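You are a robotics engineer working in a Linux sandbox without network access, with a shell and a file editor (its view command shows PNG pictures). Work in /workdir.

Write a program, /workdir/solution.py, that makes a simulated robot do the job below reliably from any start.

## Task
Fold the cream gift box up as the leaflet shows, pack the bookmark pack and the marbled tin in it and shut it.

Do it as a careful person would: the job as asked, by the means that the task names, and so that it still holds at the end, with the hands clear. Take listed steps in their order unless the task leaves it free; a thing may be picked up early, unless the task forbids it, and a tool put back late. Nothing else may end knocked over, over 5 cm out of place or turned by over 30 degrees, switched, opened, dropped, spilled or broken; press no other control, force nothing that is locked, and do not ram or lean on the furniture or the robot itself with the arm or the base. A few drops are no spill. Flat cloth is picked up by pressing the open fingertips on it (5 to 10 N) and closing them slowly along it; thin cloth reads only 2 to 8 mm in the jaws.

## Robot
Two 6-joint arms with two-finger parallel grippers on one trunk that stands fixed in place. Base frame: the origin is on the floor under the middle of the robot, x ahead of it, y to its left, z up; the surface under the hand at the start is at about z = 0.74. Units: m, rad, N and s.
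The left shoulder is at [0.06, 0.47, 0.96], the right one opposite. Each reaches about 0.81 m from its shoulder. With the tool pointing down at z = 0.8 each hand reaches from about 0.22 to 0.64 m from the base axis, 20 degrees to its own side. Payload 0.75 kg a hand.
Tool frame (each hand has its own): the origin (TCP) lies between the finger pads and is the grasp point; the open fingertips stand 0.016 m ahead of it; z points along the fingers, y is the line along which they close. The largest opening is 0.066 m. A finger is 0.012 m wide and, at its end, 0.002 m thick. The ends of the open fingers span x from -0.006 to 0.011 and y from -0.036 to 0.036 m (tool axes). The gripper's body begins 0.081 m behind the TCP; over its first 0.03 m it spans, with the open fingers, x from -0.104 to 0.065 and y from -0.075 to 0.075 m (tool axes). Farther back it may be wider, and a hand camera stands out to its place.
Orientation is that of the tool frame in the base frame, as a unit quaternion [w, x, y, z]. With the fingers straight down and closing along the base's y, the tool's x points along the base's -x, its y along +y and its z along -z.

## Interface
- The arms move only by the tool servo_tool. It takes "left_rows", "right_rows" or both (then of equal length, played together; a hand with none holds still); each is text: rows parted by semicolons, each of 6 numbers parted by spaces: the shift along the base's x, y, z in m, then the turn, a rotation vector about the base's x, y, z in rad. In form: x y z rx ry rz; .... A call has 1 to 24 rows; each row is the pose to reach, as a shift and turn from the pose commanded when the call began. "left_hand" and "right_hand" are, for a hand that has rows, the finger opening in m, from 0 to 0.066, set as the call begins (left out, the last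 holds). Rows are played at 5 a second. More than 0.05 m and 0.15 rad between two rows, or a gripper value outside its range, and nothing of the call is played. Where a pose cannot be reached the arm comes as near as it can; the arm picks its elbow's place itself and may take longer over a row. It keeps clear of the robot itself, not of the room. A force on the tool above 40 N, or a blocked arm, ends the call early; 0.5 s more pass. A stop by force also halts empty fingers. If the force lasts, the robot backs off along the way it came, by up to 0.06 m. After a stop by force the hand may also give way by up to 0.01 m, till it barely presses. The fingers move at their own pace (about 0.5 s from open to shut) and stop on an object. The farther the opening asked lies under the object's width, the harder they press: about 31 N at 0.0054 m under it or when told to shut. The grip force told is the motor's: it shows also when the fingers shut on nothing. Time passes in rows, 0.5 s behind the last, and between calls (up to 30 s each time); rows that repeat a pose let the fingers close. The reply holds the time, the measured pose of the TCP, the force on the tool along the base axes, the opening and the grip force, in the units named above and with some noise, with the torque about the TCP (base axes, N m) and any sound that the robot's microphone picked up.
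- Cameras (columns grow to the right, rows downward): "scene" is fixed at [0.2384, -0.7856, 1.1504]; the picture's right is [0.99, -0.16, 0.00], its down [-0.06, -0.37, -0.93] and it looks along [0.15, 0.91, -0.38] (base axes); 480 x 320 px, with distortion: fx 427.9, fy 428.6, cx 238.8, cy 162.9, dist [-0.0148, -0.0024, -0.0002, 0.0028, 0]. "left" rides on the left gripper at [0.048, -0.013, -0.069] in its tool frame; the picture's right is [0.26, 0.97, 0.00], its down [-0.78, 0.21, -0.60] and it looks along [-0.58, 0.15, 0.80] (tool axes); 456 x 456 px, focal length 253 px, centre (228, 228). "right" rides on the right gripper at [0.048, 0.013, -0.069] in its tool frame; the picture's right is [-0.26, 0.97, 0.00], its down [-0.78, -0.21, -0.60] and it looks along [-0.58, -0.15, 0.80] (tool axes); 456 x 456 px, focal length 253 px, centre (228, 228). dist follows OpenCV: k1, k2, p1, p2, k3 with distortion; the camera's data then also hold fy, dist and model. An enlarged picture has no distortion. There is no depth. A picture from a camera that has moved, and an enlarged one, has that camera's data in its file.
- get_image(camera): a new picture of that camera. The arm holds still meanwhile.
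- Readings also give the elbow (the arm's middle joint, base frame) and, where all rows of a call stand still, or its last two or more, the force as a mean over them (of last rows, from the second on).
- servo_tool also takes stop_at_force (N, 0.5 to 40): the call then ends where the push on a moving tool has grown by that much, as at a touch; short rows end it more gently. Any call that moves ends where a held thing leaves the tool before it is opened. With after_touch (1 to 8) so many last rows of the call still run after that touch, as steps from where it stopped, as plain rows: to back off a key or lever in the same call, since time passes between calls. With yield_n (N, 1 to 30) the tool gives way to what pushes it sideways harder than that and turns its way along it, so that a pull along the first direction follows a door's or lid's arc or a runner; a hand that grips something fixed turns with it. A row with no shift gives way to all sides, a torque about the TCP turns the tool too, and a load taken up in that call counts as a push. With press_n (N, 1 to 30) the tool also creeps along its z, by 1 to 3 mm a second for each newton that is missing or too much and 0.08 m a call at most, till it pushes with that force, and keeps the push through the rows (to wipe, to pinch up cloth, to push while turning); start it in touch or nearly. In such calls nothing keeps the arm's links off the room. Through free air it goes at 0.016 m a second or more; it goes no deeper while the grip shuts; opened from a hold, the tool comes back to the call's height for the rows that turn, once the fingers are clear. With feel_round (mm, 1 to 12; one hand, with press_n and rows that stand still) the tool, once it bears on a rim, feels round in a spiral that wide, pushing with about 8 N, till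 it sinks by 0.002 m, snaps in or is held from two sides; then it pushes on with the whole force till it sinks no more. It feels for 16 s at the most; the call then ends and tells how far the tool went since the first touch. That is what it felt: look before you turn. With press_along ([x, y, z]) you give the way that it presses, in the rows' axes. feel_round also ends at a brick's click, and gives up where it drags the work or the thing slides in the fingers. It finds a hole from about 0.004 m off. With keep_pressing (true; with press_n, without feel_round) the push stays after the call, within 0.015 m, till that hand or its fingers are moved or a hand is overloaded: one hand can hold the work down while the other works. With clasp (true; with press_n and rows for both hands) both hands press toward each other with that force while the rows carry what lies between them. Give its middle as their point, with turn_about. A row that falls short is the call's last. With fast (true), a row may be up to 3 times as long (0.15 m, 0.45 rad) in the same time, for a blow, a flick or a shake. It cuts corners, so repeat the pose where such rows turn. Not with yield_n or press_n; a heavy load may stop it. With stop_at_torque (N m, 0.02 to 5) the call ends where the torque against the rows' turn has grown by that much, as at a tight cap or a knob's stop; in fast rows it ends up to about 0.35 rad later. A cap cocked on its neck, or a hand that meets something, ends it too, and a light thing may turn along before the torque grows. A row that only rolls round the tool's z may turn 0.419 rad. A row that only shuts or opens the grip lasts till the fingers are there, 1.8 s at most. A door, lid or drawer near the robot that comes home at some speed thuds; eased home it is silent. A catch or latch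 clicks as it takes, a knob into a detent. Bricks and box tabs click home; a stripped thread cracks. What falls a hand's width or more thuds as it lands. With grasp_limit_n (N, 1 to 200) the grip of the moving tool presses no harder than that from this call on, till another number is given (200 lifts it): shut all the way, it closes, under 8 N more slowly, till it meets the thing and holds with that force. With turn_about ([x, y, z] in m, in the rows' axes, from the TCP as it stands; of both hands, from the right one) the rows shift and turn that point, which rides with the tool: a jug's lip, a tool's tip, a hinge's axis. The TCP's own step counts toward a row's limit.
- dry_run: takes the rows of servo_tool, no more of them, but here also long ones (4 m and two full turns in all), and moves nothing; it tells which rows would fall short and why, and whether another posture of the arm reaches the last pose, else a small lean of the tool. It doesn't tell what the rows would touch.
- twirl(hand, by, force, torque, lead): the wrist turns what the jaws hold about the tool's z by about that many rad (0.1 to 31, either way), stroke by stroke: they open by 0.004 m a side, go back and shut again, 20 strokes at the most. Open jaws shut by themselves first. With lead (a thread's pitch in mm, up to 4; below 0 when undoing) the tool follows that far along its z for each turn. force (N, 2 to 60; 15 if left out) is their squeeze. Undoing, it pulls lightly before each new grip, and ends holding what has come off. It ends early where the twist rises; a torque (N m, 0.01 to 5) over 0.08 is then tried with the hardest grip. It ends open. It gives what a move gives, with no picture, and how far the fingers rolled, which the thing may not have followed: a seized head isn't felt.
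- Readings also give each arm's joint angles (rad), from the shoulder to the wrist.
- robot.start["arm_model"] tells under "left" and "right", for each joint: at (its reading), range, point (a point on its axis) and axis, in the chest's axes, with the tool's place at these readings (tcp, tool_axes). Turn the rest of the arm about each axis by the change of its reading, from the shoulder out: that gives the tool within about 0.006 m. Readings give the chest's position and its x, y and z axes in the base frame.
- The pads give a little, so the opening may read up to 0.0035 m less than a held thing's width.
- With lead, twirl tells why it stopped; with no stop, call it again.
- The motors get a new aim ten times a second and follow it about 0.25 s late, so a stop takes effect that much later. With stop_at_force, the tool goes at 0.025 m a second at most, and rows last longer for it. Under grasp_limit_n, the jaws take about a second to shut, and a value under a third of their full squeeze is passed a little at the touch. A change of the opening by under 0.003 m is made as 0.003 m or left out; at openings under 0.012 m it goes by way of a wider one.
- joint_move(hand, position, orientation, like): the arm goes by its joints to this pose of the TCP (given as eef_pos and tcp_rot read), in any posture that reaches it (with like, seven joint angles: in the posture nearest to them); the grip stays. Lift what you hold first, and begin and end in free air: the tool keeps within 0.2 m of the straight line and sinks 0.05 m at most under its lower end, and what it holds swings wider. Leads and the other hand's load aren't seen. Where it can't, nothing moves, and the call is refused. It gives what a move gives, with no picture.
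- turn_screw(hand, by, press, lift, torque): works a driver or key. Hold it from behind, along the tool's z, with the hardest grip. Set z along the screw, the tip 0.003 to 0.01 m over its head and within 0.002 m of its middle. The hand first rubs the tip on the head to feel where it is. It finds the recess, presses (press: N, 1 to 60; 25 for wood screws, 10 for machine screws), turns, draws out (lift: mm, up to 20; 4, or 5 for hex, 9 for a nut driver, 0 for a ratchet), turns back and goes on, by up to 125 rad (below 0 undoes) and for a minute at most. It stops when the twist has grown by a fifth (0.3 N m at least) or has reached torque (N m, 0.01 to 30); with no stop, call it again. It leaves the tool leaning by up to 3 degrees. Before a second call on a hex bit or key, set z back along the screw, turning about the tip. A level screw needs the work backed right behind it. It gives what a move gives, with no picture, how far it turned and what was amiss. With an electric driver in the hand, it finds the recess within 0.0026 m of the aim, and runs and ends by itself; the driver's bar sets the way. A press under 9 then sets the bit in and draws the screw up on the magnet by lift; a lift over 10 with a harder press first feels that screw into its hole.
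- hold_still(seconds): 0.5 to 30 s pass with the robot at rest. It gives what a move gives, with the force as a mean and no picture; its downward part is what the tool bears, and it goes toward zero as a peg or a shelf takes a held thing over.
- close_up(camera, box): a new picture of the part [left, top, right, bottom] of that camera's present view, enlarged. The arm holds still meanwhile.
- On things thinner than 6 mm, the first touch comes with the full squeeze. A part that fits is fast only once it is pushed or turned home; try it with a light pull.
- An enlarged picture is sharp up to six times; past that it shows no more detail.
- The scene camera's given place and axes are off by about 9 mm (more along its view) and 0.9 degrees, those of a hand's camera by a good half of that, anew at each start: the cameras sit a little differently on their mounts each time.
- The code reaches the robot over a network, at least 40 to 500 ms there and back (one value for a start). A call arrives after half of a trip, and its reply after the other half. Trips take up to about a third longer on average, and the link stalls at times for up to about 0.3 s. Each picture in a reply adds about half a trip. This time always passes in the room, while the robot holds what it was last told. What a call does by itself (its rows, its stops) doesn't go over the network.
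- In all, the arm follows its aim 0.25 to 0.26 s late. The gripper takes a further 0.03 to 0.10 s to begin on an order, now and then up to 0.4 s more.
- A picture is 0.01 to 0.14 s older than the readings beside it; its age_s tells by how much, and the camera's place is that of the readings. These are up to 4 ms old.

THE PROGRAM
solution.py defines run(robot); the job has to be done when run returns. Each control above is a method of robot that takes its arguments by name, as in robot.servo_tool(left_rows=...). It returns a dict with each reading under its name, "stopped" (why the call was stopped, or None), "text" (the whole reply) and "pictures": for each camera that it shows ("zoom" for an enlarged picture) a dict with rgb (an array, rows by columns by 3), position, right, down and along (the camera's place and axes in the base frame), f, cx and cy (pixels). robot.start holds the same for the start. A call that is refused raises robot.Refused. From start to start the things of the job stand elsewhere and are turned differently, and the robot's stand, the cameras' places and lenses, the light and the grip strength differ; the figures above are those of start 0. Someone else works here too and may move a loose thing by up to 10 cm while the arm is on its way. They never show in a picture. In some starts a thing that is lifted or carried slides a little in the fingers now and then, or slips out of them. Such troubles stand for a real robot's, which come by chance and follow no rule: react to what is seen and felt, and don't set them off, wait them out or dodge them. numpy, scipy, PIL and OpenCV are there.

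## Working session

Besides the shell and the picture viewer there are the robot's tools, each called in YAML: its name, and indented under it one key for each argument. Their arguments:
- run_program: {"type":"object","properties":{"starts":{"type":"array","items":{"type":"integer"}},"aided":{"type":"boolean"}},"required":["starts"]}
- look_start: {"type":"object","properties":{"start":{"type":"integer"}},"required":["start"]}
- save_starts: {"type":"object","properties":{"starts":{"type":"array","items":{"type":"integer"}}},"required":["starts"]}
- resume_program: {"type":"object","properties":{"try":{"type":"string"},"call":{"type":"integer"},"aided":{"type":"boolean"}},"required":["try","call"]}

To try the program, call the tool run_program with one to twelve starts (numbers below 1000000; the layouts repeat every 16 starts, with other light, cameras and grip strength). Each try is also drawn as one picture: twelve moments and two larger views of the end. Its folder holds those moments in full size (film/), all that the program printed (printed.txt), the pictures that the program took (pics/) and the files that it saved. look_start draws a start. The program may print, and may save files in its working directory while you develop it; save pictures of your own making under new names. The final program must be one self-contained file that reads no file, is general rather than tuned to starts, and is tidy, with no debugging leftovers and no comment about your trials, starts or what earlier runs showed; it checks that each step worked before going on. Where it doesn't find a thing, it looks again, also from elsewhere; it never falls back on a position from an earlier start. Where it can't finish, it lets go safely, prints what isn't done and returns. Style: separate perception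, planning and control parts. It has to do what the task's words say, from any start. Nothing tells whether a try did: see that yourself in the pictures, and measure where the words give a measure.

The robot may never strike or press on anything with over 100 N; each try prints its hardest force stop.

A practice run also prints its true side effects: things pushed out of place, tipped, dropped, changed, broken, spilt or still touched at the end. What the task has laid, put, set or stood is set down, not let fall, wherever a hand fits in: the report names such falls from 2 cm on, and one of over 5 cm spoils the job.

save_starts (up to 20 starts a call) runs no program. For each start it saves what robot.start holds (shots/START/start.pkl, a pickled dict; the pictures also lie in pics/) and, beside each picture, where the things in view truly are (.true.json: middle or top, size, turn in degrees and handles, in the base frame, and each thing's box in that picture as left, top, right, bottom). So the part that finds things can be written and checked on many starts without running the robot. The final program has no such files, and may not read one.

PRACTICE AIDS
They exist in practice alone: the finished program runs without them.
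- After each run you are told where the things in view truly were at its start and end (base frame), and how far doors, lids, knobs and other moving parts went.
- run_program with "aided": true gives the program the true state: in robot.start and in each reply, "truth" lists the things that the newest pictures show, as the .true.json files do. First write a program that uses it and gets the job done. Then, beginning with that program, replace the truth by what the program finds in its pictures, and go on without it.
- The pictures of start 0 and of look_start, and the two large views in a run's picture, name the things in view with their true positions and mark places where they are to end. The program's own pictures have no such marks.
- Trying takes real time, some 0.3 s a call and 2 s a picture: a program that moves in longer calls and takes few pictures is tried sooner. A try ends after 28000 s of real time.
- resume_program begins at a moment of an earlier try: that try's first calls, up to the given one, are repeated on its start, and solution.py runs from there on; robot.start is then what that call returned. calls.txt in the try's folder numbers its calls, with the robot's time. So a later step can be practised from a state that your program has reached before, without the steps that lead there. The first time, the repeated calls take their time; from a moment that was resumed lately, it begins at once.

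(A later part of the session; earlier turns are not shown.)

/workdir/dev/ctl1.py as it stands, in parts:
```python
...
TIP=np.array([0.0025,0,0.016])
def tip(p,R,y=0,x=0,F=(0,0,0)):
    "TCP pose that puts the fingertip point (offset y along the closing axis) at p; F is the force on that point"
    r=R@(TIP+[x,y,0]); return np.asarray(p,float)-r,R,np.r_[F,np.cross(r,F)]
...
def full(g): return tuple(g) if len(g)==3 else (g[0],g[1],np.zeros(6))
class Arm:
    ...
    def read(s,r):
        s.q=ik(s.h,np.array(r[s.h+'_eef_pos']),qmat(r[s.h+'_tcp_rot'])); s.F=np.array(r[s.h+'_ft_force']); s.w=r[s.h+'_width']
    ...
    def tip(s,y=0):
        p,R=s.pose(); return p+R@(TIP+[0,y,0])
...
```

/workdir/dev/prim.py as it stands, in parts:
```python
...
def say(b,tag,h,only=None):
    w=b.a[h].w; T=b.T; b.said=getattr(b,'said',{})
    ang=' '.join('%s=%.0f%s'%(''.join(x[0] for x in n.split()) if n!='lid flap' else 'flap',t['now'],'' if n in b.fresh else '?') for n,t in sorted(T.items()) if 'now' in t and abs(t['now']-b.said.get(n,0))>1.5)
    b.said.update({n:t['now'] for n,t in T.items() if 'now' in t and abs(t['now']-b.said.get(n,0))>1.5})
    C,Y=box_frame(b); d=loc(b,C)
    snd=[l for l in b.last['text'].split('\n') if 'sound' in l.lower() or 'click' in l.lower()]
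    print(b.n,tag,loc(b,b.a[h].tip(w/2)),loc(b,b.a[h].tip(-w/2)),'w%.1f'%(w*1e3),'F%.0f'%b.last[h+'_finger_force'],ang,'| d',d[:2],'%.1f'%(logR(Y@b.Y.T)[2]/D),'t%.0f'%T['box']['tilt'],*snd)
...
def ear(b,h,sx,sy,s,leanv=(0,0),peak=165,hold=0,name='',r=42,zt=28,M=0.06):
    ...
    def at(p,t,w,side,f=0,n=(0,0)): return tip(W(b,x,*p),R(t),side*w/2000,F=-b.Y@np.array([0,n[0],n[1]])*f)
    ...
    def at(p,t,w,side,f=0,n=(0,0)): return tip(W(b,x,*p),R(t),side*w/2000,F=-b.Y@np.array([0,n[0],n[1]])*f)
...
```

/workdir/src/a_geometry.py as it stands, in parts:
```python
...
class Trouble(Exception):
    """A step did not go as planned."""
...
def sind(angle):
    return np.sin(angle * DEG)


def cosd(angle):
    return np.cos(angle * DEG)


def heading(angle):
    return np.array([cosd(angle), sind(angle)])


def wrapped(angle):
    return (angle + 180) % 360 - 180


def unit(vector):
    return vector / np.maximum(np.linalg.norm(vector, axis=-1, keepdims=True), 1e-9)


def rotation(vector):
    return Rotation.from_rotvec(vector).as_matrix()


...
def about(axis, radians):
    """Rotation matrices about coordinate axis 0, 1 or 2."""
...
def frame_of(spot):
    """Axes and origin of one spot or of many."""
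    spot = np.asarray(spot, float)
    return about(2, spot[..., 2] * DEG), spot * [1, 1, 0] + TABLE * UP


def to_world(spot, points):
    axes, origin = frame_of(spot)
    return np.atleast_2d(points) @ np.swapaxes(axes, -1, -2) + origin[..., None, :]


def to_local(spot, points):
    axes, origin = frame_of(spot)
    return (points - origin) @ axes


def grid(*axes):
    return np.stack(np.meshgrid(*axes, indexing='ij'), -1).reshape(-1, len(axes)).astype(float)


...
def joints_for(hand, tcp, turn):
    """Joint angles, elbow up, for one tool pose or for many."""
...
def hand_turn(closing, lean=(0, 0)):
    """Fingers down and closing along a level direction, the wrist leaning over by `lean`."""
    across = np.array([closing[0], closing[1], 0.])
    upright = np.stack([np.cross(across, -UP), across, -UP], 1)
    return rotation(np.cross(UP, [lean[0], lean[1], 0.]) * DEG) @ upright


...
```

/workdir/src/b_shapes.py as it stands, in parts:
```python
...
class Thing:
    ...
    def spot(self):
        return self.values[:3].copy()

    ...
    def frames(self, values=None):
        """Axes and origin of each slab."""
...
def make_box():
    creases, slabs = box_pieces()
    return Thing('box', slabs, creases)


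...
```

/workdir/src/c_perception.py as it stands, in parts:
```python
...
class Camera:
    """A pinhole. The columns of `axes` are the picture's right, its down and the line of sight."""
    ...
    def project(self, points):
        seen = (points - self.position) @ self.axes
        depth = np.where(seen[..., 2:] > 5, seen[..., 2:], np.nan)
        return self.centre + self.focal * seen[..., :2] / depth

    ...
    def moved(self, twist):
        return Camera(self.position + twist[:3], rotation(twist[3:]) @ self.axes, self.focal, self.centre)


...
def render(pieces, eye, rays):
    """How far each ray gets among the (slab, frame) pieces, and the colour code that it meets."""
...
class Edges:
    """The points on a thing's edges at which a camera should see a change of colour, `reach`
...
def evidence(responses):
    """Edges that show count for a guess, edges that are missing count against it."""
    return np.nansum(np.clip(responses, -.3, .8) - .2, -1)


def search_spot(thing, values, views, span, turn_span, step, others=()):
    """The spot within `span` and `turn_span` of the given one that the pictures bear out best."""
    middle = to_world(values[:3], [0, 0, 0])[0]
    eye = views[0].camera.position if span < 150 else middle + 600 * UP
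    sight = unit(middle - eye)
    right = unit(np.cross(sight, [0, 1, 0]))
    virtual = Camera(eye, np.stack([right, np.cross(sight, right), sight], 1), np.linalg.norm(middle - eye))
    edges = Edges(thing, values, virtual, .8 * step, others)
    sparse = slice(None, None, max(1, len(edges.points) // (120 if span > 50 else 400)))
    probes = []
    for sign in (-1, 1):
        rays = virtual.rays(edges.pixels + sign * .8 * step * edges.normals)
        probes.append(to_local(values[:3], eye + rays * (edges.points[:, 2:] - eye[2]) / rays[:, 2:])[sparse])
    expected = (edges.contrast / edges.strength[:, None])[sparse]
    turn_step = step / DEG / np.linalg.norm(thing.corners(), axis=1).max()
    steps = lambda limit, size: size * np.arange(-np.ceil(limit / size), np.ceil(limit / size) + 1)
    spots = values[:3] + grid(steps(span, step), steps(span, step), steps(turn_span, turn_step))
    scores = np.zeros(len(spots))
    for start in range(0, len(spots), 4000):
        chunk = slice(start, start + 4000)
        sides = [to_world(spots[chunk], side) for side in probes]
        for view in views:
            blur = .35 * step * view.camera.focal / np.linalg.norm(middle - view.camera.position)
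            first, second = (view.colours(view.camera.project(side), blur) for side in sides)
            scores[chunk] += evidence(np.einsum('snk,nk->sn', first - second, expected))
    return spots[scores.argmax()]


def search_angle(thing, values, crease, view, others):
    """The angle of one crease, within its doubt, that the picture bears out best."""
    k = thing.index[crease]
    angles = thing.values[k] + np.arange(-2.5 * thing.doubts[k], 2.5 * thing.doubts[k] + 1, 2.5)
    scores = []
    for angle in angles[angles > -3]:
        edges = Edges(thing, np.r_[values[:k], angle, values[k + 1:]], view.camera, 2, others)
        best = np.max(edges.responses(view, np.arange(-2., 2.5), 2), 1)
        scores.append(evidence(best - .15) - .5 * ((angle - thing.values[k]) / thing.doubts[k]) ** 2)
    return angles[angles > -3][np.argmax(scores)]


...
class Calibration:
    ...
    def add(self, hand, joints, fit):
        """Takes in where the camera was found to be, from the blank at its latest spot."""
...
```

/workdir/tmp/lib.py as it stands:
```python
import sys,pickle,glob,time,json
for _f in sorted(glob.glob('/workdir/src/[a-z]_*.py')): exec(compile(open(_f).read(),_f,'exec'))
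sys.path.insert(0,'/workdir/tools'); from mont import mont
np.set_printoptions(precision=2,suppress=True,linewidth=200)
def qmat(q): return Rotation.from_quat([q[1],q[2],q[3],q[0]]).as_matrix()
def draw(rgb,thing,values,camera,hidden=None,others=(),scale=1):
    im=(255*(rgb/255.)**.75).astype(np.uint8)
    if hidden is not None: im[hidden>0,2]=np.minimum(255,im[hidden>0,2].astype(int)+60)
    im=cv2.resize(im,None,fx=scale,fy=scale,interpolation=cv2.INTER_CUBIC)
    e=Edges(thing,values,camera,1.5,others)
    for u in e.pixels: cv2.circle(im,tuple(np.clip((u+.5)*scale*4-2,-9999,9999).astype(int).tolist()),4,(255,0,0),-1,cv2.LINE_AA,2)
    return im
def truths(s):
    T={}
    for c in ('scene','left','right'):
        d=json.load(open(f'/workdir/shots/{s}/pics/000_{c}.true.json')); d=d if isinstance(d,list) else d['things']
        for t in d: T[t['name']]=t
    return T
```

View /workdir/tmp/m.png

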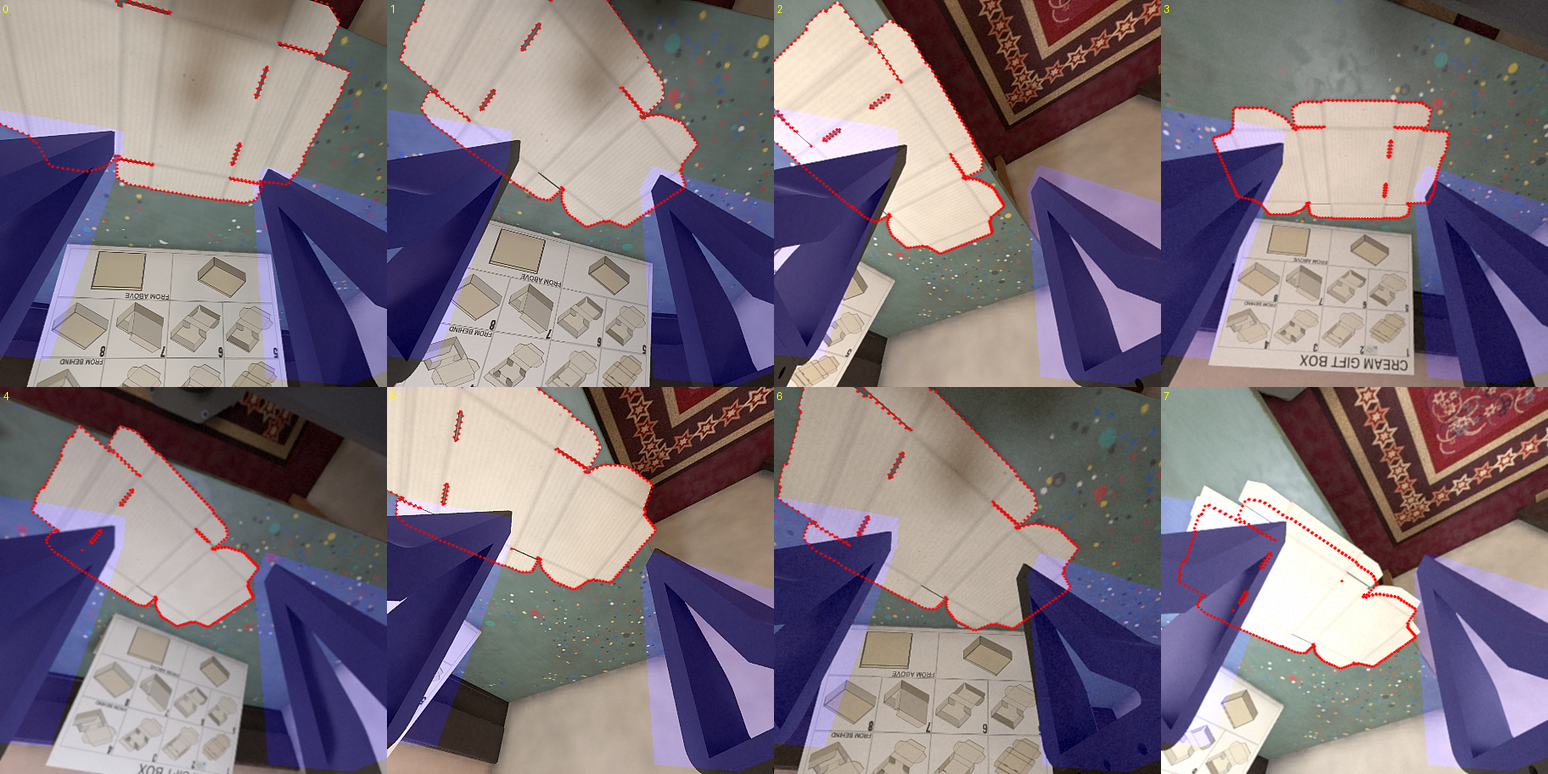

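```bash
cd /workdir && python3 - <<'EOF'
s=open('src/c_perception.py').read()
a=s.index('def search_spot'); b=s.index('def search_angle')
s=s[:a]+'''class Template:
    """Pairs of points to either side of a thing's edges, for coarse searches in steps of `step`."""

    def __init__(self, thing, values, eye, step, most, others=()):
        self.step, self.middle = step, to_world(values[:3], [0, 0, 0])[0]
        sight = unit(self.middle - eye)
        right = unit(np.cross(sight, [0, 1, 0]))
        camera = Camera(eye, np.stack([right, np.cross(sight, right), sight], 1), np.linalg.norm(self.middle - eye))
        edges = Edges(thing, values, camera, .8 * step, others)
        sparse = slice(None, None, 1 + len(edges.points) // most)
        rays = [camera.rays(edges.pixels + sign * .8 * step * edges.normals) for sign in (-1, 1)]
        self.sides = [(eye + ray * (edges.points[:, 2:] - eye[2]) / ray[:, 2:])[sparse] for ray in rays]
        self.expected = (edges.contrast / edges.strength[:, None])[sparse]

    def best(self, guesses, place, views):
        """The guess that the pictures bear out best. `place` moves points as guesses say."""
        scores = np.zeros(len(guesses))
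        for start in range(0, len(guesses), 4000):
            chunk = slice(start, start + 4000)
            sides = [place(guesses[chunk], side) for side in self.sides]
            for view in views:
                blur = .35 * self.step * view.camera.focal / np.linalg.norm(self.middle - view.camera.position)
                first, second = (view.colours(view.camera.project(side), blur) for side in sides)
                scores[chunk] += evidence(np.einsum('snk,nk->sn', first - second, self.expected))
        return guesses[scores.argmax()]


def steps_up_to(limit, size):
    return size * np.arange(-np.ceil(limit / size), np.ceil(limit / size) + 1)


def search_spot(thing, values, views, span, turn_span, step, others=()):
    """The best spot within `span` and `turn_span` of the given one."""
    eye = views[0].camera.position if span < 150 else to_world(values[:3], 600 * UP)[0]
    template = Template(thing, values, eye, step, 200 if span > 50 else 600, others)
    shifts = steps_up_to(span, step)
    turns = steps_up_to(turn_span, step / DEG / np.linalg.norm(thing.corners(), axis=1).max())
    place = lambda spots, points: to_world(spots, to_local(values[:3], points))
    return template.best(values[:3] + grid(shifts, shifts, turns), place, views)


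def search_camera(thing, view, span):
    """The camera, turned by up to `span` about each of its axes so that the thing shows best."""
    eye = view.camera.position
    template = Template(thing, thing.values, eye, 8, 200)
    turns = steps_up_to(span * DEG, 7 / np.linalg.norm(template.middle - eye))
    guesses = grid(turns, turns, steps_up_to(span * DEG, 2 * DEG)) @ view.camera.axes.T
    best = template.best(guesses, lambda turns, points: eye + (points - eye) @ rotation(turns), [view])
    return view.camera.moved(np.r_[0, 0, 0, best])


'''+s[b:]
s+='''class TableMap:
    """Where the table top lies bare, and where something stands on it or beside it."""

    CELL, CORNER, SHAPE = 8., np.array([120., -640.]), (100, 170)

    def __init__(self, sightings, covered):
        """`sightings` pairs each view with the things that lay in it; `covered` are things
        that are taken to have table under them."""
        cells = self.CORNER + self.CELL * grid(*map(range, self.SHAPE))
        cells = np.c_[cells, np.full(len(cells), TABLE)]
        bare, other = np.zeros((2, len(cells)))
        for view, things in sightings:
            rays = unit(cells - view.camera.position)
            pieces = [piece for thing in things for piece in zip(thing.slabs, thing.frames())]
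            screened = np.isfinite(render(pieces, view.camera.position, rays)[0])
            colours = view.colours(view.camera.project(cells)[:, None], 1.5)[:, 0]
            near_blank = ndimage.binary_dilation(screened.reshape(self.SHAPE), iterations=6).ravel()
            screened = ndimage.binary_dilation(screened.reshape(self.SHAPE)).ravel()
            seen = np.isfinite(colours[:, 0]) & ~screened & (rays[:, 2] < -.45)
            if np.sum(seen & near_blank) > 30:
                usual = np.quantile(colours[seen & near_blank, 1], .3)
                alike = colours[:, 1] < usual + .25
                bare += seen & alike
                other += seen & ~alike
        under = [render(zip(thing.slabs, thing.frames()), to_world(thing.spot, 5000 * UP)[0],
                        unit(cells - to_world(thing.spot, 5000 * UP)[0]))[0] < np.inf for thing in covered]
        table = (2 * bare > other) | (np.any(under, 0) & (other == 0))
        table = ndimage.median_filter(table.reshape(self.SHAPE), 3)
        table = ndimage.binary_fill_holes(ndimage.binary_closing(table, iterations=3))
        table = ndimage.binary_opening(table, iterations=3)
        patches, _ = ndimage.label(table)
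        self.table = patches == 1 + np.argmax(np.bincount(patches[table])[1:])
        in_front = (np.cumsum(self.table, 0) == 0) & self.table.any(0)
        self.standing = ~self.table & ~in_front
        depth = lambda area: self.CELL * (ndimage.distance_transform_edt(area) - ndimage.distance_transform_edt(~area))
        self._support, self._clearance = depth(self.table), depth(~self.standing)

    def _read(self, field, points):
        index = np.moveaxis((points[..., :2] - self.CORNER) / self.CELL, -1, 0)
        return ndimage.map_coordinates(field, index, order=1, mode='nearest')

    def support(self, points):
        """How far inside the table's edges the points lie."""
        return self._read(self._support, points)

    def clearance(self, points):
        """How far the points lie from anything that stands."""
        return self._read(self._clearance, points)


'''
open('src/c_perception.py','w').write(s)
EOF
cat > src/d_planning.py <<'EOF'
# ======================================================================================
# Planning: the hands' gestures, in the box's frame
# ======================================================================================

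Site = namedtuple('Site', 'creases point outward length')
CLAW_SITES = {'far side': Site(('far side',), (HALF_WIDTH, 15), (1, 0), 47.2),
              'near side': Site(('near side',), (-HALF_WIDTH, 0), (-1, 0), 47.2),
              'strip': Site(('rim', 'inner'), (0, -117), (0, -1), 47.3),
              'near wing': Site(('near wing',), (-WING_CREASE, 185), (-1, 0), 39),
              'far wing': Site(('far wing',), (WING_CREASE, 185), (1, 0), 39),
              'flap': Site(('flap',), (0, 236.5), (0, 1), FLAP)}

Ear = namedtuple('Ear', 'hand x y closing lean')
EARS = {'near back ear': Ear('left', -1, 1, -1, (0, 0)), 'far back ear': Ear('left', 1, 1, -1, (0, 15)),
        'near front ear': Ear('right', -1, -1, 1, (0, 0)), 'far front ear': Ear('right', 1, -1, 1, (-8, -20))}

# Where and how one hand holds the box down while the other works.
Hold = namedtuple('Hold', 'hand point turn opening')
HOLD_FRONT_WALL = Hold('right', (0, -90, 5), hand_turn((-1, 0), (0, -35)), 60)
HOLD_BACK_WALL = Hold('left', (0, 100, 5), hand_turn((1, 0), (0, 35)), 60)
HOLD_BASE_FROM_BEHIND = Hold('left', (0, 5, 5), hand_turn((1, 0), (0, 38)), 60)
HOLD_BASE_FROM_FRONT = Hold('right', (0, 4, 5), hand_turn((1, 0), (0, -30)), 60)
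HOLD_RIM = Hold('right', (0, -58, 52), hand_turn((-1, 0), (0, -35)), 60)
HOLD_RIM_LOW = Hold('right', (0, -56, 49), hand_turn((0, 1), (0, -50)), 0)
PRESS_RIM = Hold('right', (0, -62, 51), hand_turn((-1, 0), (0, -10)), 60)
PRESS_LID = Hold('left', (0, -25, 51), hand_turn((1, 0), (0, 20)), 60)


def pressing(hold, force=0.):
    return aim(hold.point, hold.turn, push=-force * UP)


def springback(peak):
    """The angle at which a crease comes to rest after it was folded to `peak`."""
    return max(0., .56 * (peak - 12))


def claw_aim(site, inset, roll, opening, height=0., press=0.):
    """One finger stands on the card, `inset` from the crease. The other lies beyond the free
    edge, and lifts it as the hand rolls."""
    outward = np.array(site.outward)
    point = [*(site.point - inset * outward), height + 2.5 + 2 * sind(max(roll, 0))]
    return aim(point, hand_turn(abs(outward), -roll * outward), -outward.sum() * opening / 2, -press * UP)


def ear_aim(ear, angle, height=30., outward=0., force=0.):
    """The fingers stand astride an ear that is turned in by `angle`."""
    along = np.array([-ear.x * sind(angle), ear.y * cosd(angle)])
    ahead = np.array([-ear.x * cosd(angle), -ear.y * sind(angle)])
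    point = np.array([ear.x * (HALF_WIDTH + outward), ear.y * EAR_CREASE]) + 42 * along
    return aim([*point, height], hand_turn(ear.closing * ahead, along * (along @ ear.lean)),
               push=[*(force * ahead), 0])


def strip_point(front, rim, inner, along, off=CARD / 2):
    """(y, z) of a point of the inner wall, `along` from its crease and `off` toward its outside."""
    total = front + rim + inner
    return np.array([-HALF_DEPTH, CARD / 2]) + (WALL * heading(180 - front) + RIM * heading(180 - front - rim)
                                                + along * heading(180 - total) + off * heading(270 - total))


def lid_point(back, lid, along, off=0.):
    """(y, z) of a point of the lid, `along` from its crease and `off` toward its inside."""
    return (np.array([HALF_DEPTH, CARD / 2]) + WALL * heading(back) + along * heading(back + lid)
            + off * heading(back + lid + 90))


def midline_aim(point, lean, finger=0., push=(0, 0)):
    """An aim on the box's midline, given as (y, z), with the fingers closing along y."""
    return aim([0, *point], hand_turn((0, 1), (0, lean)), finger, [0, *push])


def wing_aim(back, lid, force=0.):
    """The fingers pinch the near wing, to lift the lid and the back wall by it."""
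    turn = hand_turn((1, 0), (0, .6 * min(0, 62 - back - lid)))
    return aim([-WING_CREASE, *lid_point(back, lid, 92, 22)], turn, push=[0, *(force * heading(back + lid + 100))])


def lid_aim(back, lid, along, lean, force=0., gap=0.):
    """The leading finger pushes the lid from behind: at first with its flank on the lid's far
    edge, later with its tip. The other finger trails, to back up the back wall."""
    slope = max(back + lid, 110 - lean)
    point = (lid_point(back, lid, LID + CARD / 2, -CARD / 2) - (LID + CARD / 2 - along) * heading(slope)
             + 2 * heading(slope - 90) + [gap, 0])
    return midline_aim(point, lean, -32, force * heading(back + lid + 90))


def flap_aim(back, lid, flap, off=3.4, force=0.):
    """The shut fingertips push the flap toward the box."""
    slope = back + lid + flap
    point = lid_point(back, lid, LID) + 27 * heading(slope) + off * heading(slope - 90)
    return midline_aim(point, -40, push=force * heading(slope + 90))


# ======================================================================================
# Planning: where the box has to lie, and how things get there
# ======================================================================================

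LOWEST_JOINTS = np.array([-2.5, -1.5, .35, -2.85, .2, -2.9])
HIGHEST_JOINTS = np.array([2.5, 1.15, 2.9, 2.85, 2.1, 2.9])
BODY_FRONT, BODY_TOP = 168., 875.
REACH_OF_STANDING = TABLE + 300


def excess(amount):
    return np.maximum(amount, 0)


def strain(hand, aims, spots, ground=None, margin=0.):
    """By about how many mm the aims, given in the frame of each spot, are out of reach or
    too near the robot's body or anything that stands."""
    axes, origin = frame_of(np.atleast_2d(spots))
    total = np.zeros(len(origin))
    for goal in aims:
        tcp, turn = axes @ goal.tcp + origin, axes @ goal.turn
        joints = joints_for(hand, tcp, turn)
        beyond = np.maximum(joints - HIGHEST_JOINTS, LOWEST_JOINTS - joints)
        balls, radii = tcp[:, None] + HAND_BALLS[:, :3] @ np.swapaxes(turn, 1, 2), HAND_BALLS[:, 3]
        inside = np.minimum(BODY_FRONT - balls[..., 0], BODY_TOP - balls[..., 2]) + radii
        if ground:
            low = balls[..., 2] < REACH_OF_STANDING
            inside = np.maximum(inside, np.where(low, radii - ground.clearance(balls), -99))
        total += excess(200 * beyond.max(1) + margin) + excess(inside.max(1) + margin)
    return total


class Station:
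    """What a piece of work asks of the box's spot: reach for the hands, and table under them."""

    SPOTS = grid(range(340, 521, 10), range(-80, 241, 10), range(-20, 21, 5))

    def __init__(self, usual, aims, presses):
        self.usual, self.aims, self.presses = np.array(usual), aims, np.array(presses, float)

    def strain(self, spots, box, ground, margin=0.):
        spots = np.atleast_2d(spots)
        total = sum(strain(hand, [goal for name, goal in self.aims if name == hand], spots, ground, margin)
                    for hand in HANDS)
        total += excess(margin + 8 - ground.support(to_world(spots, self.presses))).max(1)
        return total + excess(margin + 5 - ground.clearance(to_world(spots, box.corners()))).max(1)

    def suits(self, box, ground):
        near = abs(wrapped(box.spot[2])) < 25 and np.linalg.norm(box.spot[:2] - self.usual) < 150
        return near and self.strain(box.spot, box, ground)[0] < 1

    def best_spot(self, box, ground):
        cost = 5 * self.strain(self.SPOTS, box, ground, 10) + 20 * self.strain(self.SPOTS, box, ground)
        cost += np.linalg.norm(self.SPOTS[:, :2] - self.usual, axis=1) + 3 * abs(self.SPOTS[:, 2])
        return self.SPOTS[cost.argmin()]


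def claw_station(usual, *names):
    sites = [CLAW_SITES[name] for name in names]
    aims = [('left', claw_aim(site, *stance)) for site in sites
            for stance in ((14, -2.5, WIDE), (24, 25, 50), (30, 46, 10))]
    return Station(usual, aims, [claw_aim(site, 14, 0, 0).tip for site in sites])


def held_station(usual, hold, hand, aims):
    return Station(usual, [(hold.hand, pressing(hold))] + [(hand, goal) for goal in aims],
                   [np.add(hold.point, [side, 0, 0]) for side in (-30, 30)])


def ear_station(hold, names):
    aims = [ear_aim(EARS[name], angle) for name in names for angle in range(0, 161, 40)]
    return held_station((390, 10), hold, EARS[names[0]].hand, aims)


def joint_station(*stations):
    return Station(np.mean([station.usual for station in stations], 0),
                   [pair for station in stations for pair in station.aims],
                   np.vstack([station.presses for station in stations]))


BACK_EARS, FRONT_EARS = ('near back ear', 'far back ear'), ('near front ear', 'far front ear')
STATIONS = {
    'sides': claw_station((390, 120), 'far side', 'near side'),
    'strip': claw_station((390, 120), 'strip'),
    'back ears': ear_station(HOLD_FRONT_WALL, BACK_EARS),
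    'front ears': ear_station(HOLD_BACK_WALL, FRONT_EARS),
    'front': held_station((390, 40), HOLD_BASE_FROM_BEHIND, 'right',
                          [midline_aim((-175, 5), -40), midline_aim((-63, 17), 5), pressing(PRESS_RIM)]),
    'wings': claw_station((400, 20), 'near wing', 'far wing', 'flap'),
    'back': held_station((400, 20), HOLD_BASE_FROM_FRONT, 'left', [wing_aim(0, 0), wing_aim(80, 8)]),
    'pack': Station((390, 0), [('right', aim((x, 0, 8), hand_turn((0, 1), (-lean, 0))))
                               for x, lean in ((-28, 0), (54, 20))], [(-50, 0, 0), (50, 0, 0)]),
    'shut': held_station((400, 20), HOLD_RIM_LOW, 'left', [lid_aim(34, 0, 85, 42, gap=25), lid_aim(90, 90, 55, 35)])}


def route(thing, goal, pivot, ground, others=()):
    """Spots along which a thing slides to `goal`, turning about its point `pivot` on the
    way at wherever there is most room."""
    start, corners = thing.spot, thing.corners()
    ends = [to_world(spot, pivot)[0, :2] for spot in (start, goal)]
    turn = wrapped(goal[2] - start[2])
    parts = np.linspace(0, 1, 31)
    options = [(np.linspace(*ends, len(parts)), turn * parts)]
    if abs(turn) > 60 and thing.creases:
        for via, way in itertools.product(grid(range(380, 521, 20), range(0, 221, 20)), (turn, turn - 360 * np.sign(turn))):
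            path = [np.interp(parts, (0, .15, .85, 1), (a, b, b, c)) for a, b, c in zip(ends[0], via, ends[1])]
            options.append((np.transpose(path), way * np.interp(parts, (.15, .85), (0, 1))))

    def spots_of(path, turned):
        yaws = start[2] + turned
        return np.c_[path - (about(2, yaws * DEG) @ pivot)[:, :2], yaws]

    def cost(spots):
        points = to_world(spots, corners)
        room = np.minimum(ground.clearance(points), points[..., 0] - BODY_FRONT)
        for other in others:
            room = np.minimum(room, np.linalg.norm(points[..., :2] - other.spot[:2], axis=2) - other.length / 2)
        room = np.minimum(room.min(1), ground.support(to_world(spots, pivot))[:, 0] - 60)
        return excess(20 - room).sum() + .02 * np.linalg.norm(np.diff(spots, axis=0), axis=1).sum()

    return min((spots_of(*option) for option in options), key=cost)


def drag_stroke(holds, spots, ground):
    """Of the ways to press on a thing, the one that takes it farthest along the spots, and how far."""
    def worth(hold):
        strains = strain(hold.hand, [pressing(hold)], spots, ground)
        tips = np.add(hold.point, np.outer([-.5, .5], hold.opening * hold.turn[:, 1]))
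        strains += excess(5 - ground.support(to_world(spots, tips)).min(1))
        axes, origin = frame_of(spots)
        joints = joints_for(hold.hand, axes @ pressing(hold).tcp + origin, axes @ hold.turn)
        strains[1:] += abs(np.diff(joints, axis=0)).max(1) > 1
        count = np.argmax(np.r_[strains, 1] > 0)
        return count, -(joints[:max(count, 1), 1].max() + .1 * abs(joints[0, 5]) - .5 * hold.turn[2, 2] - .5)

    best = max(holds, key=worth)
    return best, worth(best)[0]


def drag_holds(hand, points, opening, leans):
    return [Hold(hand, np.add(point, 3 * sind(lean) * UP), hand_turn(heading(way), lean * heading(way + side)), opening)
            for point, way, lean, side in itertools.product(points, range(0, 360, 30), leans, (-90, 90))]


def box_holds(box):
    """The ways to press on the box, as far as it is folded, in order to slide it."""
    if box['back'] > 5:
        return [HOLD_BASE_FROM_FRONT._replace(turn=hand_turn((1, 0), (0, -lean))) for lean in (30, 15)] + [HOLD_RIM]
    if box['far side'] > 5 or box['near side'] > 5:
        return [Hold('left', (0, y, 3.5), hand_turn((1, 0), (0, lean)), WIDE) for y in (150, 180) for lean in (0, 15)]
    return drag_holds('left', [(0, 55, 3), (0, 140, 3), (0, -30, 3)], WIDE, (0, 20))


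def is_in_the_way(item):
    """Whether an item lies where the blank or the hands need the room."""
    x, y, _ = to_world(item.spot, item.corners()).T
    return np.any((y > -188) & (y < 420) & (x < 600))


def parking_spot(item, ground, things):
    """A free spot for an item, to the right of the work and within easy reach."""
    spots = grid(range(300, 521, 15), range(-380, -244, 15), [0.])
    spots[:, 2] = item.spot[2] if item.is_round else min((-90, 90, -270, 270), key=lambda yaw: abs(yaw - item.spot[2]))
    paths = np.linspace(item.spot, spots, 12)
    room = np.minimum(ground.support(spots) - item.length / 2 - 10, ground.clearance(spots) - 100)
    for other in things:
        outline = to_world(other.spot, other.corners())[:, :2]
        gaps = np.linalg.norm(paths[..., None, :2] - outline, axis=3).min(2) - item.length / 2
        room = np.minimum(room, np.minimum(gaps[-1] - 45, gaps[3:].min(0)))
    return spots[np.argmin(10 * excess(-room) + np.linalg.norm(spots[:, :2] - [400, -290], axis=1))]


def packing_moves(item, box, place, ground, things):
    """The aims at which the right hand takes an item and sets it down at `place` in the box,
    and the item's yaw there; None if it cannot be taken where it lies."""
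    outlines = np.vstack([to_world(thing.spot, np.vstack([slab.points @ axes.T + origin - TABLE * UP for slab, (axes, origin)
                                                         in zip(thing.slabs, thing.frames(np.r_[0, 0, 0, thing.values[3:]]))]))
                          for thing in things])
    options = []
    for way, closing, lean in itertools.product(range(0, 360, 20 if item.is_round else 180), (90, 270), range(-25, 26, 5)):
        grip = lambda point, angle: aim(point, hand_turn(heading(angle), lean * heading(angle + 90)))
        height = 4 + 5 * abs(sind(lean))
        take, put = grip((0, 0, height), way), grip((*place, height + CARD), closing)
        fingers = to_world(item.spot, np.outer([-38, 38], [*heading(way), 0]))
        crowding = excess(12 - np.linalg.norm(outlines[:, None, :2] - fingers[:, :2], axis=2).min())
        cost = crowding + strain('right', [take], item.spot, ground, 4)[0] + strain('right', [put], box.spot, ground, 4)[0]
        take = take.at(item.spot)
        rolls = [joints_for('right', goal.tcp, goal.turn)[5] for goal in (take, put.at(box.spot))]
        options.append((cost + .05 * abs(lean) + .3 * abs(rolls[0] - rolls[1]), cost, take, put, closing - way))
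    _, cost, take, put, yaw = min(options, key=lambda option: option[0])
    return (take, put, yaw) if cost < 6 else None


def viewpoints(hand, target, count, ground=None, distances=(270, 380)):
    """Aims from which a hand's camera sees `target`: the steepest first, then ones that differ most."""
    options = []
    for distance, slant, way, roll in itertools.product(distances + (480,), range(0, 61, 12), range(0, 360, 30), range(0, 360, 45)):
        turn = hand_turn(heading(roll), slant * heading(way))
        eye = target - distance * turn[:, 2]
        turn = turn @ about(1, 20 * DEG)
        goal = aim(eye + turn @ (TIP - [48, 0, -69]), turn)
        own_side = (eye[1] * np.sign(SHOULDER[hand][1]) > -90) and eye[0] < min(target[0] + 40, 560)
        if own_side and goal.tip[2] > TABLE + 120 and (slant or not way):
            options.append((slant + 40 * (distance not in distances) - .05 * min(distance, 380), goal))
    costs = np.array([cost for cost, _ in options])
    tcps, turns = np.array([goal.tcp for _, goal in options]), np.array([goal.turn for _, goal in options])
    joints = joints_for(hand, tcps, turns)
    usable = np.all((joints > LOWEST_JOINTS + [0, 0, 0, .9, .25, .4]) & (joints < HIGHEST_JOINTS - [0, .05, 0, .9, .05, .4]), 1)
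    usable &= (tcps[:, 0] - 200 * turns[:, 0, 2] > 170)
    if ground:
        usable &= ground.clearance(tcps) > 90
    if not usable.any():
        raise Trouble('the %s hand has no view of the work' % hand)
    costs += 8 * abs(joints[:, 5]) + 1e6 * ~usable
    usable &= costs < costs.min() + 55
    chosen, gaps = [costs.argmin()], np.where(usable, np.inf, -1)
    while len(chosen) < count:
        gaps = np.minimum(gaps, np.linalg.norm((joints - joints[chosen[-1]]) * [3, 2, 2, 1.2, 1.5, .6], axis=1))
        chosen.append(gaps.argmax())
    return [options[k][1] for k in chosen[:1] + sorted(chosen[1:], key=lambda k: joints[k, 5])]


EOF
cat > tmp/c3.py <<'EOF'
exec(open('tmp/lib.py').read())
class G:
    def support(s,p): return p[...,0]-200
    def clearance(s,p): return 650-p[...,0]
box=make_box()
xs=np.arange(350,481,20); ys=np.arange(-60,201,10)
for n,st in STATIONS.items():
    out=[]
    for yaw in (0,-15,15):
        v=st.strain(grid(xs,ys,[yaw]),box,G()).reshape(len(xs),-1)
        out.append(' '.join('%d:%s'%(x,'%d..%d'%(ys[r<1].min(),ys[r<1].max()) if (r<1).any() else '-') for x,r in zip(xs,v)))
    print(n,st.best_spot(box,G())); [print('    ',o) for o in out]
EOF
python3 tmp/c3.py
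```

```text
sides [390. 120.   0.]
     350:- 370:70..200 390:90..200 410:120..200 430:140..200 450:170..200 470:-
     350:- 370:90..200 390:110..200 410:140..200 430:160..200 450:200..200 470:-
     350:- 370:50..200 390:70..200 410:90..200 430:120..200 450:140..200 470:-
strip [390. 140.   0.]
     350:110..200 370:120..200 390:130..200 410:150..200 430:160..200 450:180..200 470:200..200
     350:80..200 370:90..200 390:100..200 410:120..200 430:130..200 450:140..200 470:-
     350:130..200 370:140..200 390:150..200 410:170..200 430:190..200 450:- 470:-
back ears [390.  10.   0.]
     350:-50..200 370:-30..200 390:-10..200 410:10..200 430:30..180 450:60..170 470:90..150
     350:-10..200 370:10..200 390:30..200 410:50..200 430:80..200 450:110..200 470:-
     350:- 370:40..180 390:0..160 410:-30..140 430:-10..120 450:10..100 470:40..80
front ears [390.  10.   0.]
     350:-60..50 370:-60..40 390:-60..20 410:-60..0 430:-60..-30 450:-60..-50 470:-
     350:- 370:-60..-40 390:-60..0 410:-60..30 430:-60..10 450:-60..-10 470:-
     350:-60..10 370:-60..-10 390:-60..-30 410:-60..-50 430:- 450:- 470:-
front [390.  40.   0.]
     350:-60..90 370:-60..70 390:-60..60 410:-60..50 430:-60..30 450:-60..10 470:-60..0
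     350:-60..90 370:-60..80 390:-60..70 410:-60..50 430:-60..40 450:-50..20 470:-
     350:-60..80 370:-60..60 390:-60..50 410:-60..40 430:-60..20 450:-60..0 470:-60..-20
wings [400.  20.   0.]
     350:- 370:-60..160 390:-40..170 410:-30..190 430:-10..200 450:10..200 470:-
     350:-50..130 370:-30..130 390:0..130 410:30..130 430:- 450:- 470:-
     350:- 370:- 390:- 410:-40..200 430:-20..200 450:0..200 470:10..200
back [400.  20.   0.]
     350:-60..140 370:-60..120 390:-60..110 410:-50..100 430:-40..80 450:-30..60 470:-10..50
     350:-60..150 370:-60..140 390:-60..130 410:-60..110 430:-60..100 450:-50..80 470:-
     350:- 370:- 390:-30..90 410:-20..70 430:-10..50 450:0..30 470:10..10
pack [390.   0.   0.]
     350:-60..50 370:-60..40 390:-60..20 410:-60..10 430:-60..0 450:-60..-20 470:-60..-40
     350:-60..40 370:-60..30 390:-60..20 410:-60..10 430:-60..-10 450:-60..-20 470:-
     350:-60..50 370:-60..40 390:-60..30 410:-60..20 430:-60..0 450:-60..-10 470:-60..-30
shut [400.  20.   0.]
     350:-60..200 370:-60..200 390:-60..200 410:-60..200 430:-60..190 450:-60..180 470:-60..160
     350:-60..150 370:-60..200 390:-60..200 410:-60..200 430:-60..200 450:-60..200 470:-
     350:-60..200 370:-60..190 390:-60..170 410:-60..150 430:-60..130 450:-60..110 470:-60..80
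```

```bash
cd /workdir; ls; ls src dev tools tmp; wc -l src/*.py
```

```text
__pycache__
dev
pics
runs
shots
solution.py
src
start0
tmp
tools
dev:
base0.py
ctl1.py
e1.py
e10.py
e11.py
e12.py
e13.py
e14.py
e15.py
e15_lock.py
e16.py
e17.py
e18.py
e19.py
e2.py
e20.py
e21.py
e22.py
e23.py
e24.py
e25.py
e26.py
e27.py
e28.py
e29.py
e3.py
e4.py
e5.py
e6.py
e7.py
e8.py
e9.py
fit0.py
kin0.py
kin1.py
prim.py
v.py

src:
a_geometry.py
b_shapes.py
c_perception.py
d_planning.py

tmp:
a1.py
a2.py
a3.py
a4.py
a5.py
a6.py
a7.py
b1.py
b2.py
c1.py
c2.py
c3.py
cal12.pkl
lib.py
m.png
top16.py

tools:
mk.sh
mont.py
rect.py
  173 src/a_geometry.py
  166 src/b_shapes.py
  355 src/c_perception.py
  316 src/d_planning.py
 1010 total
```

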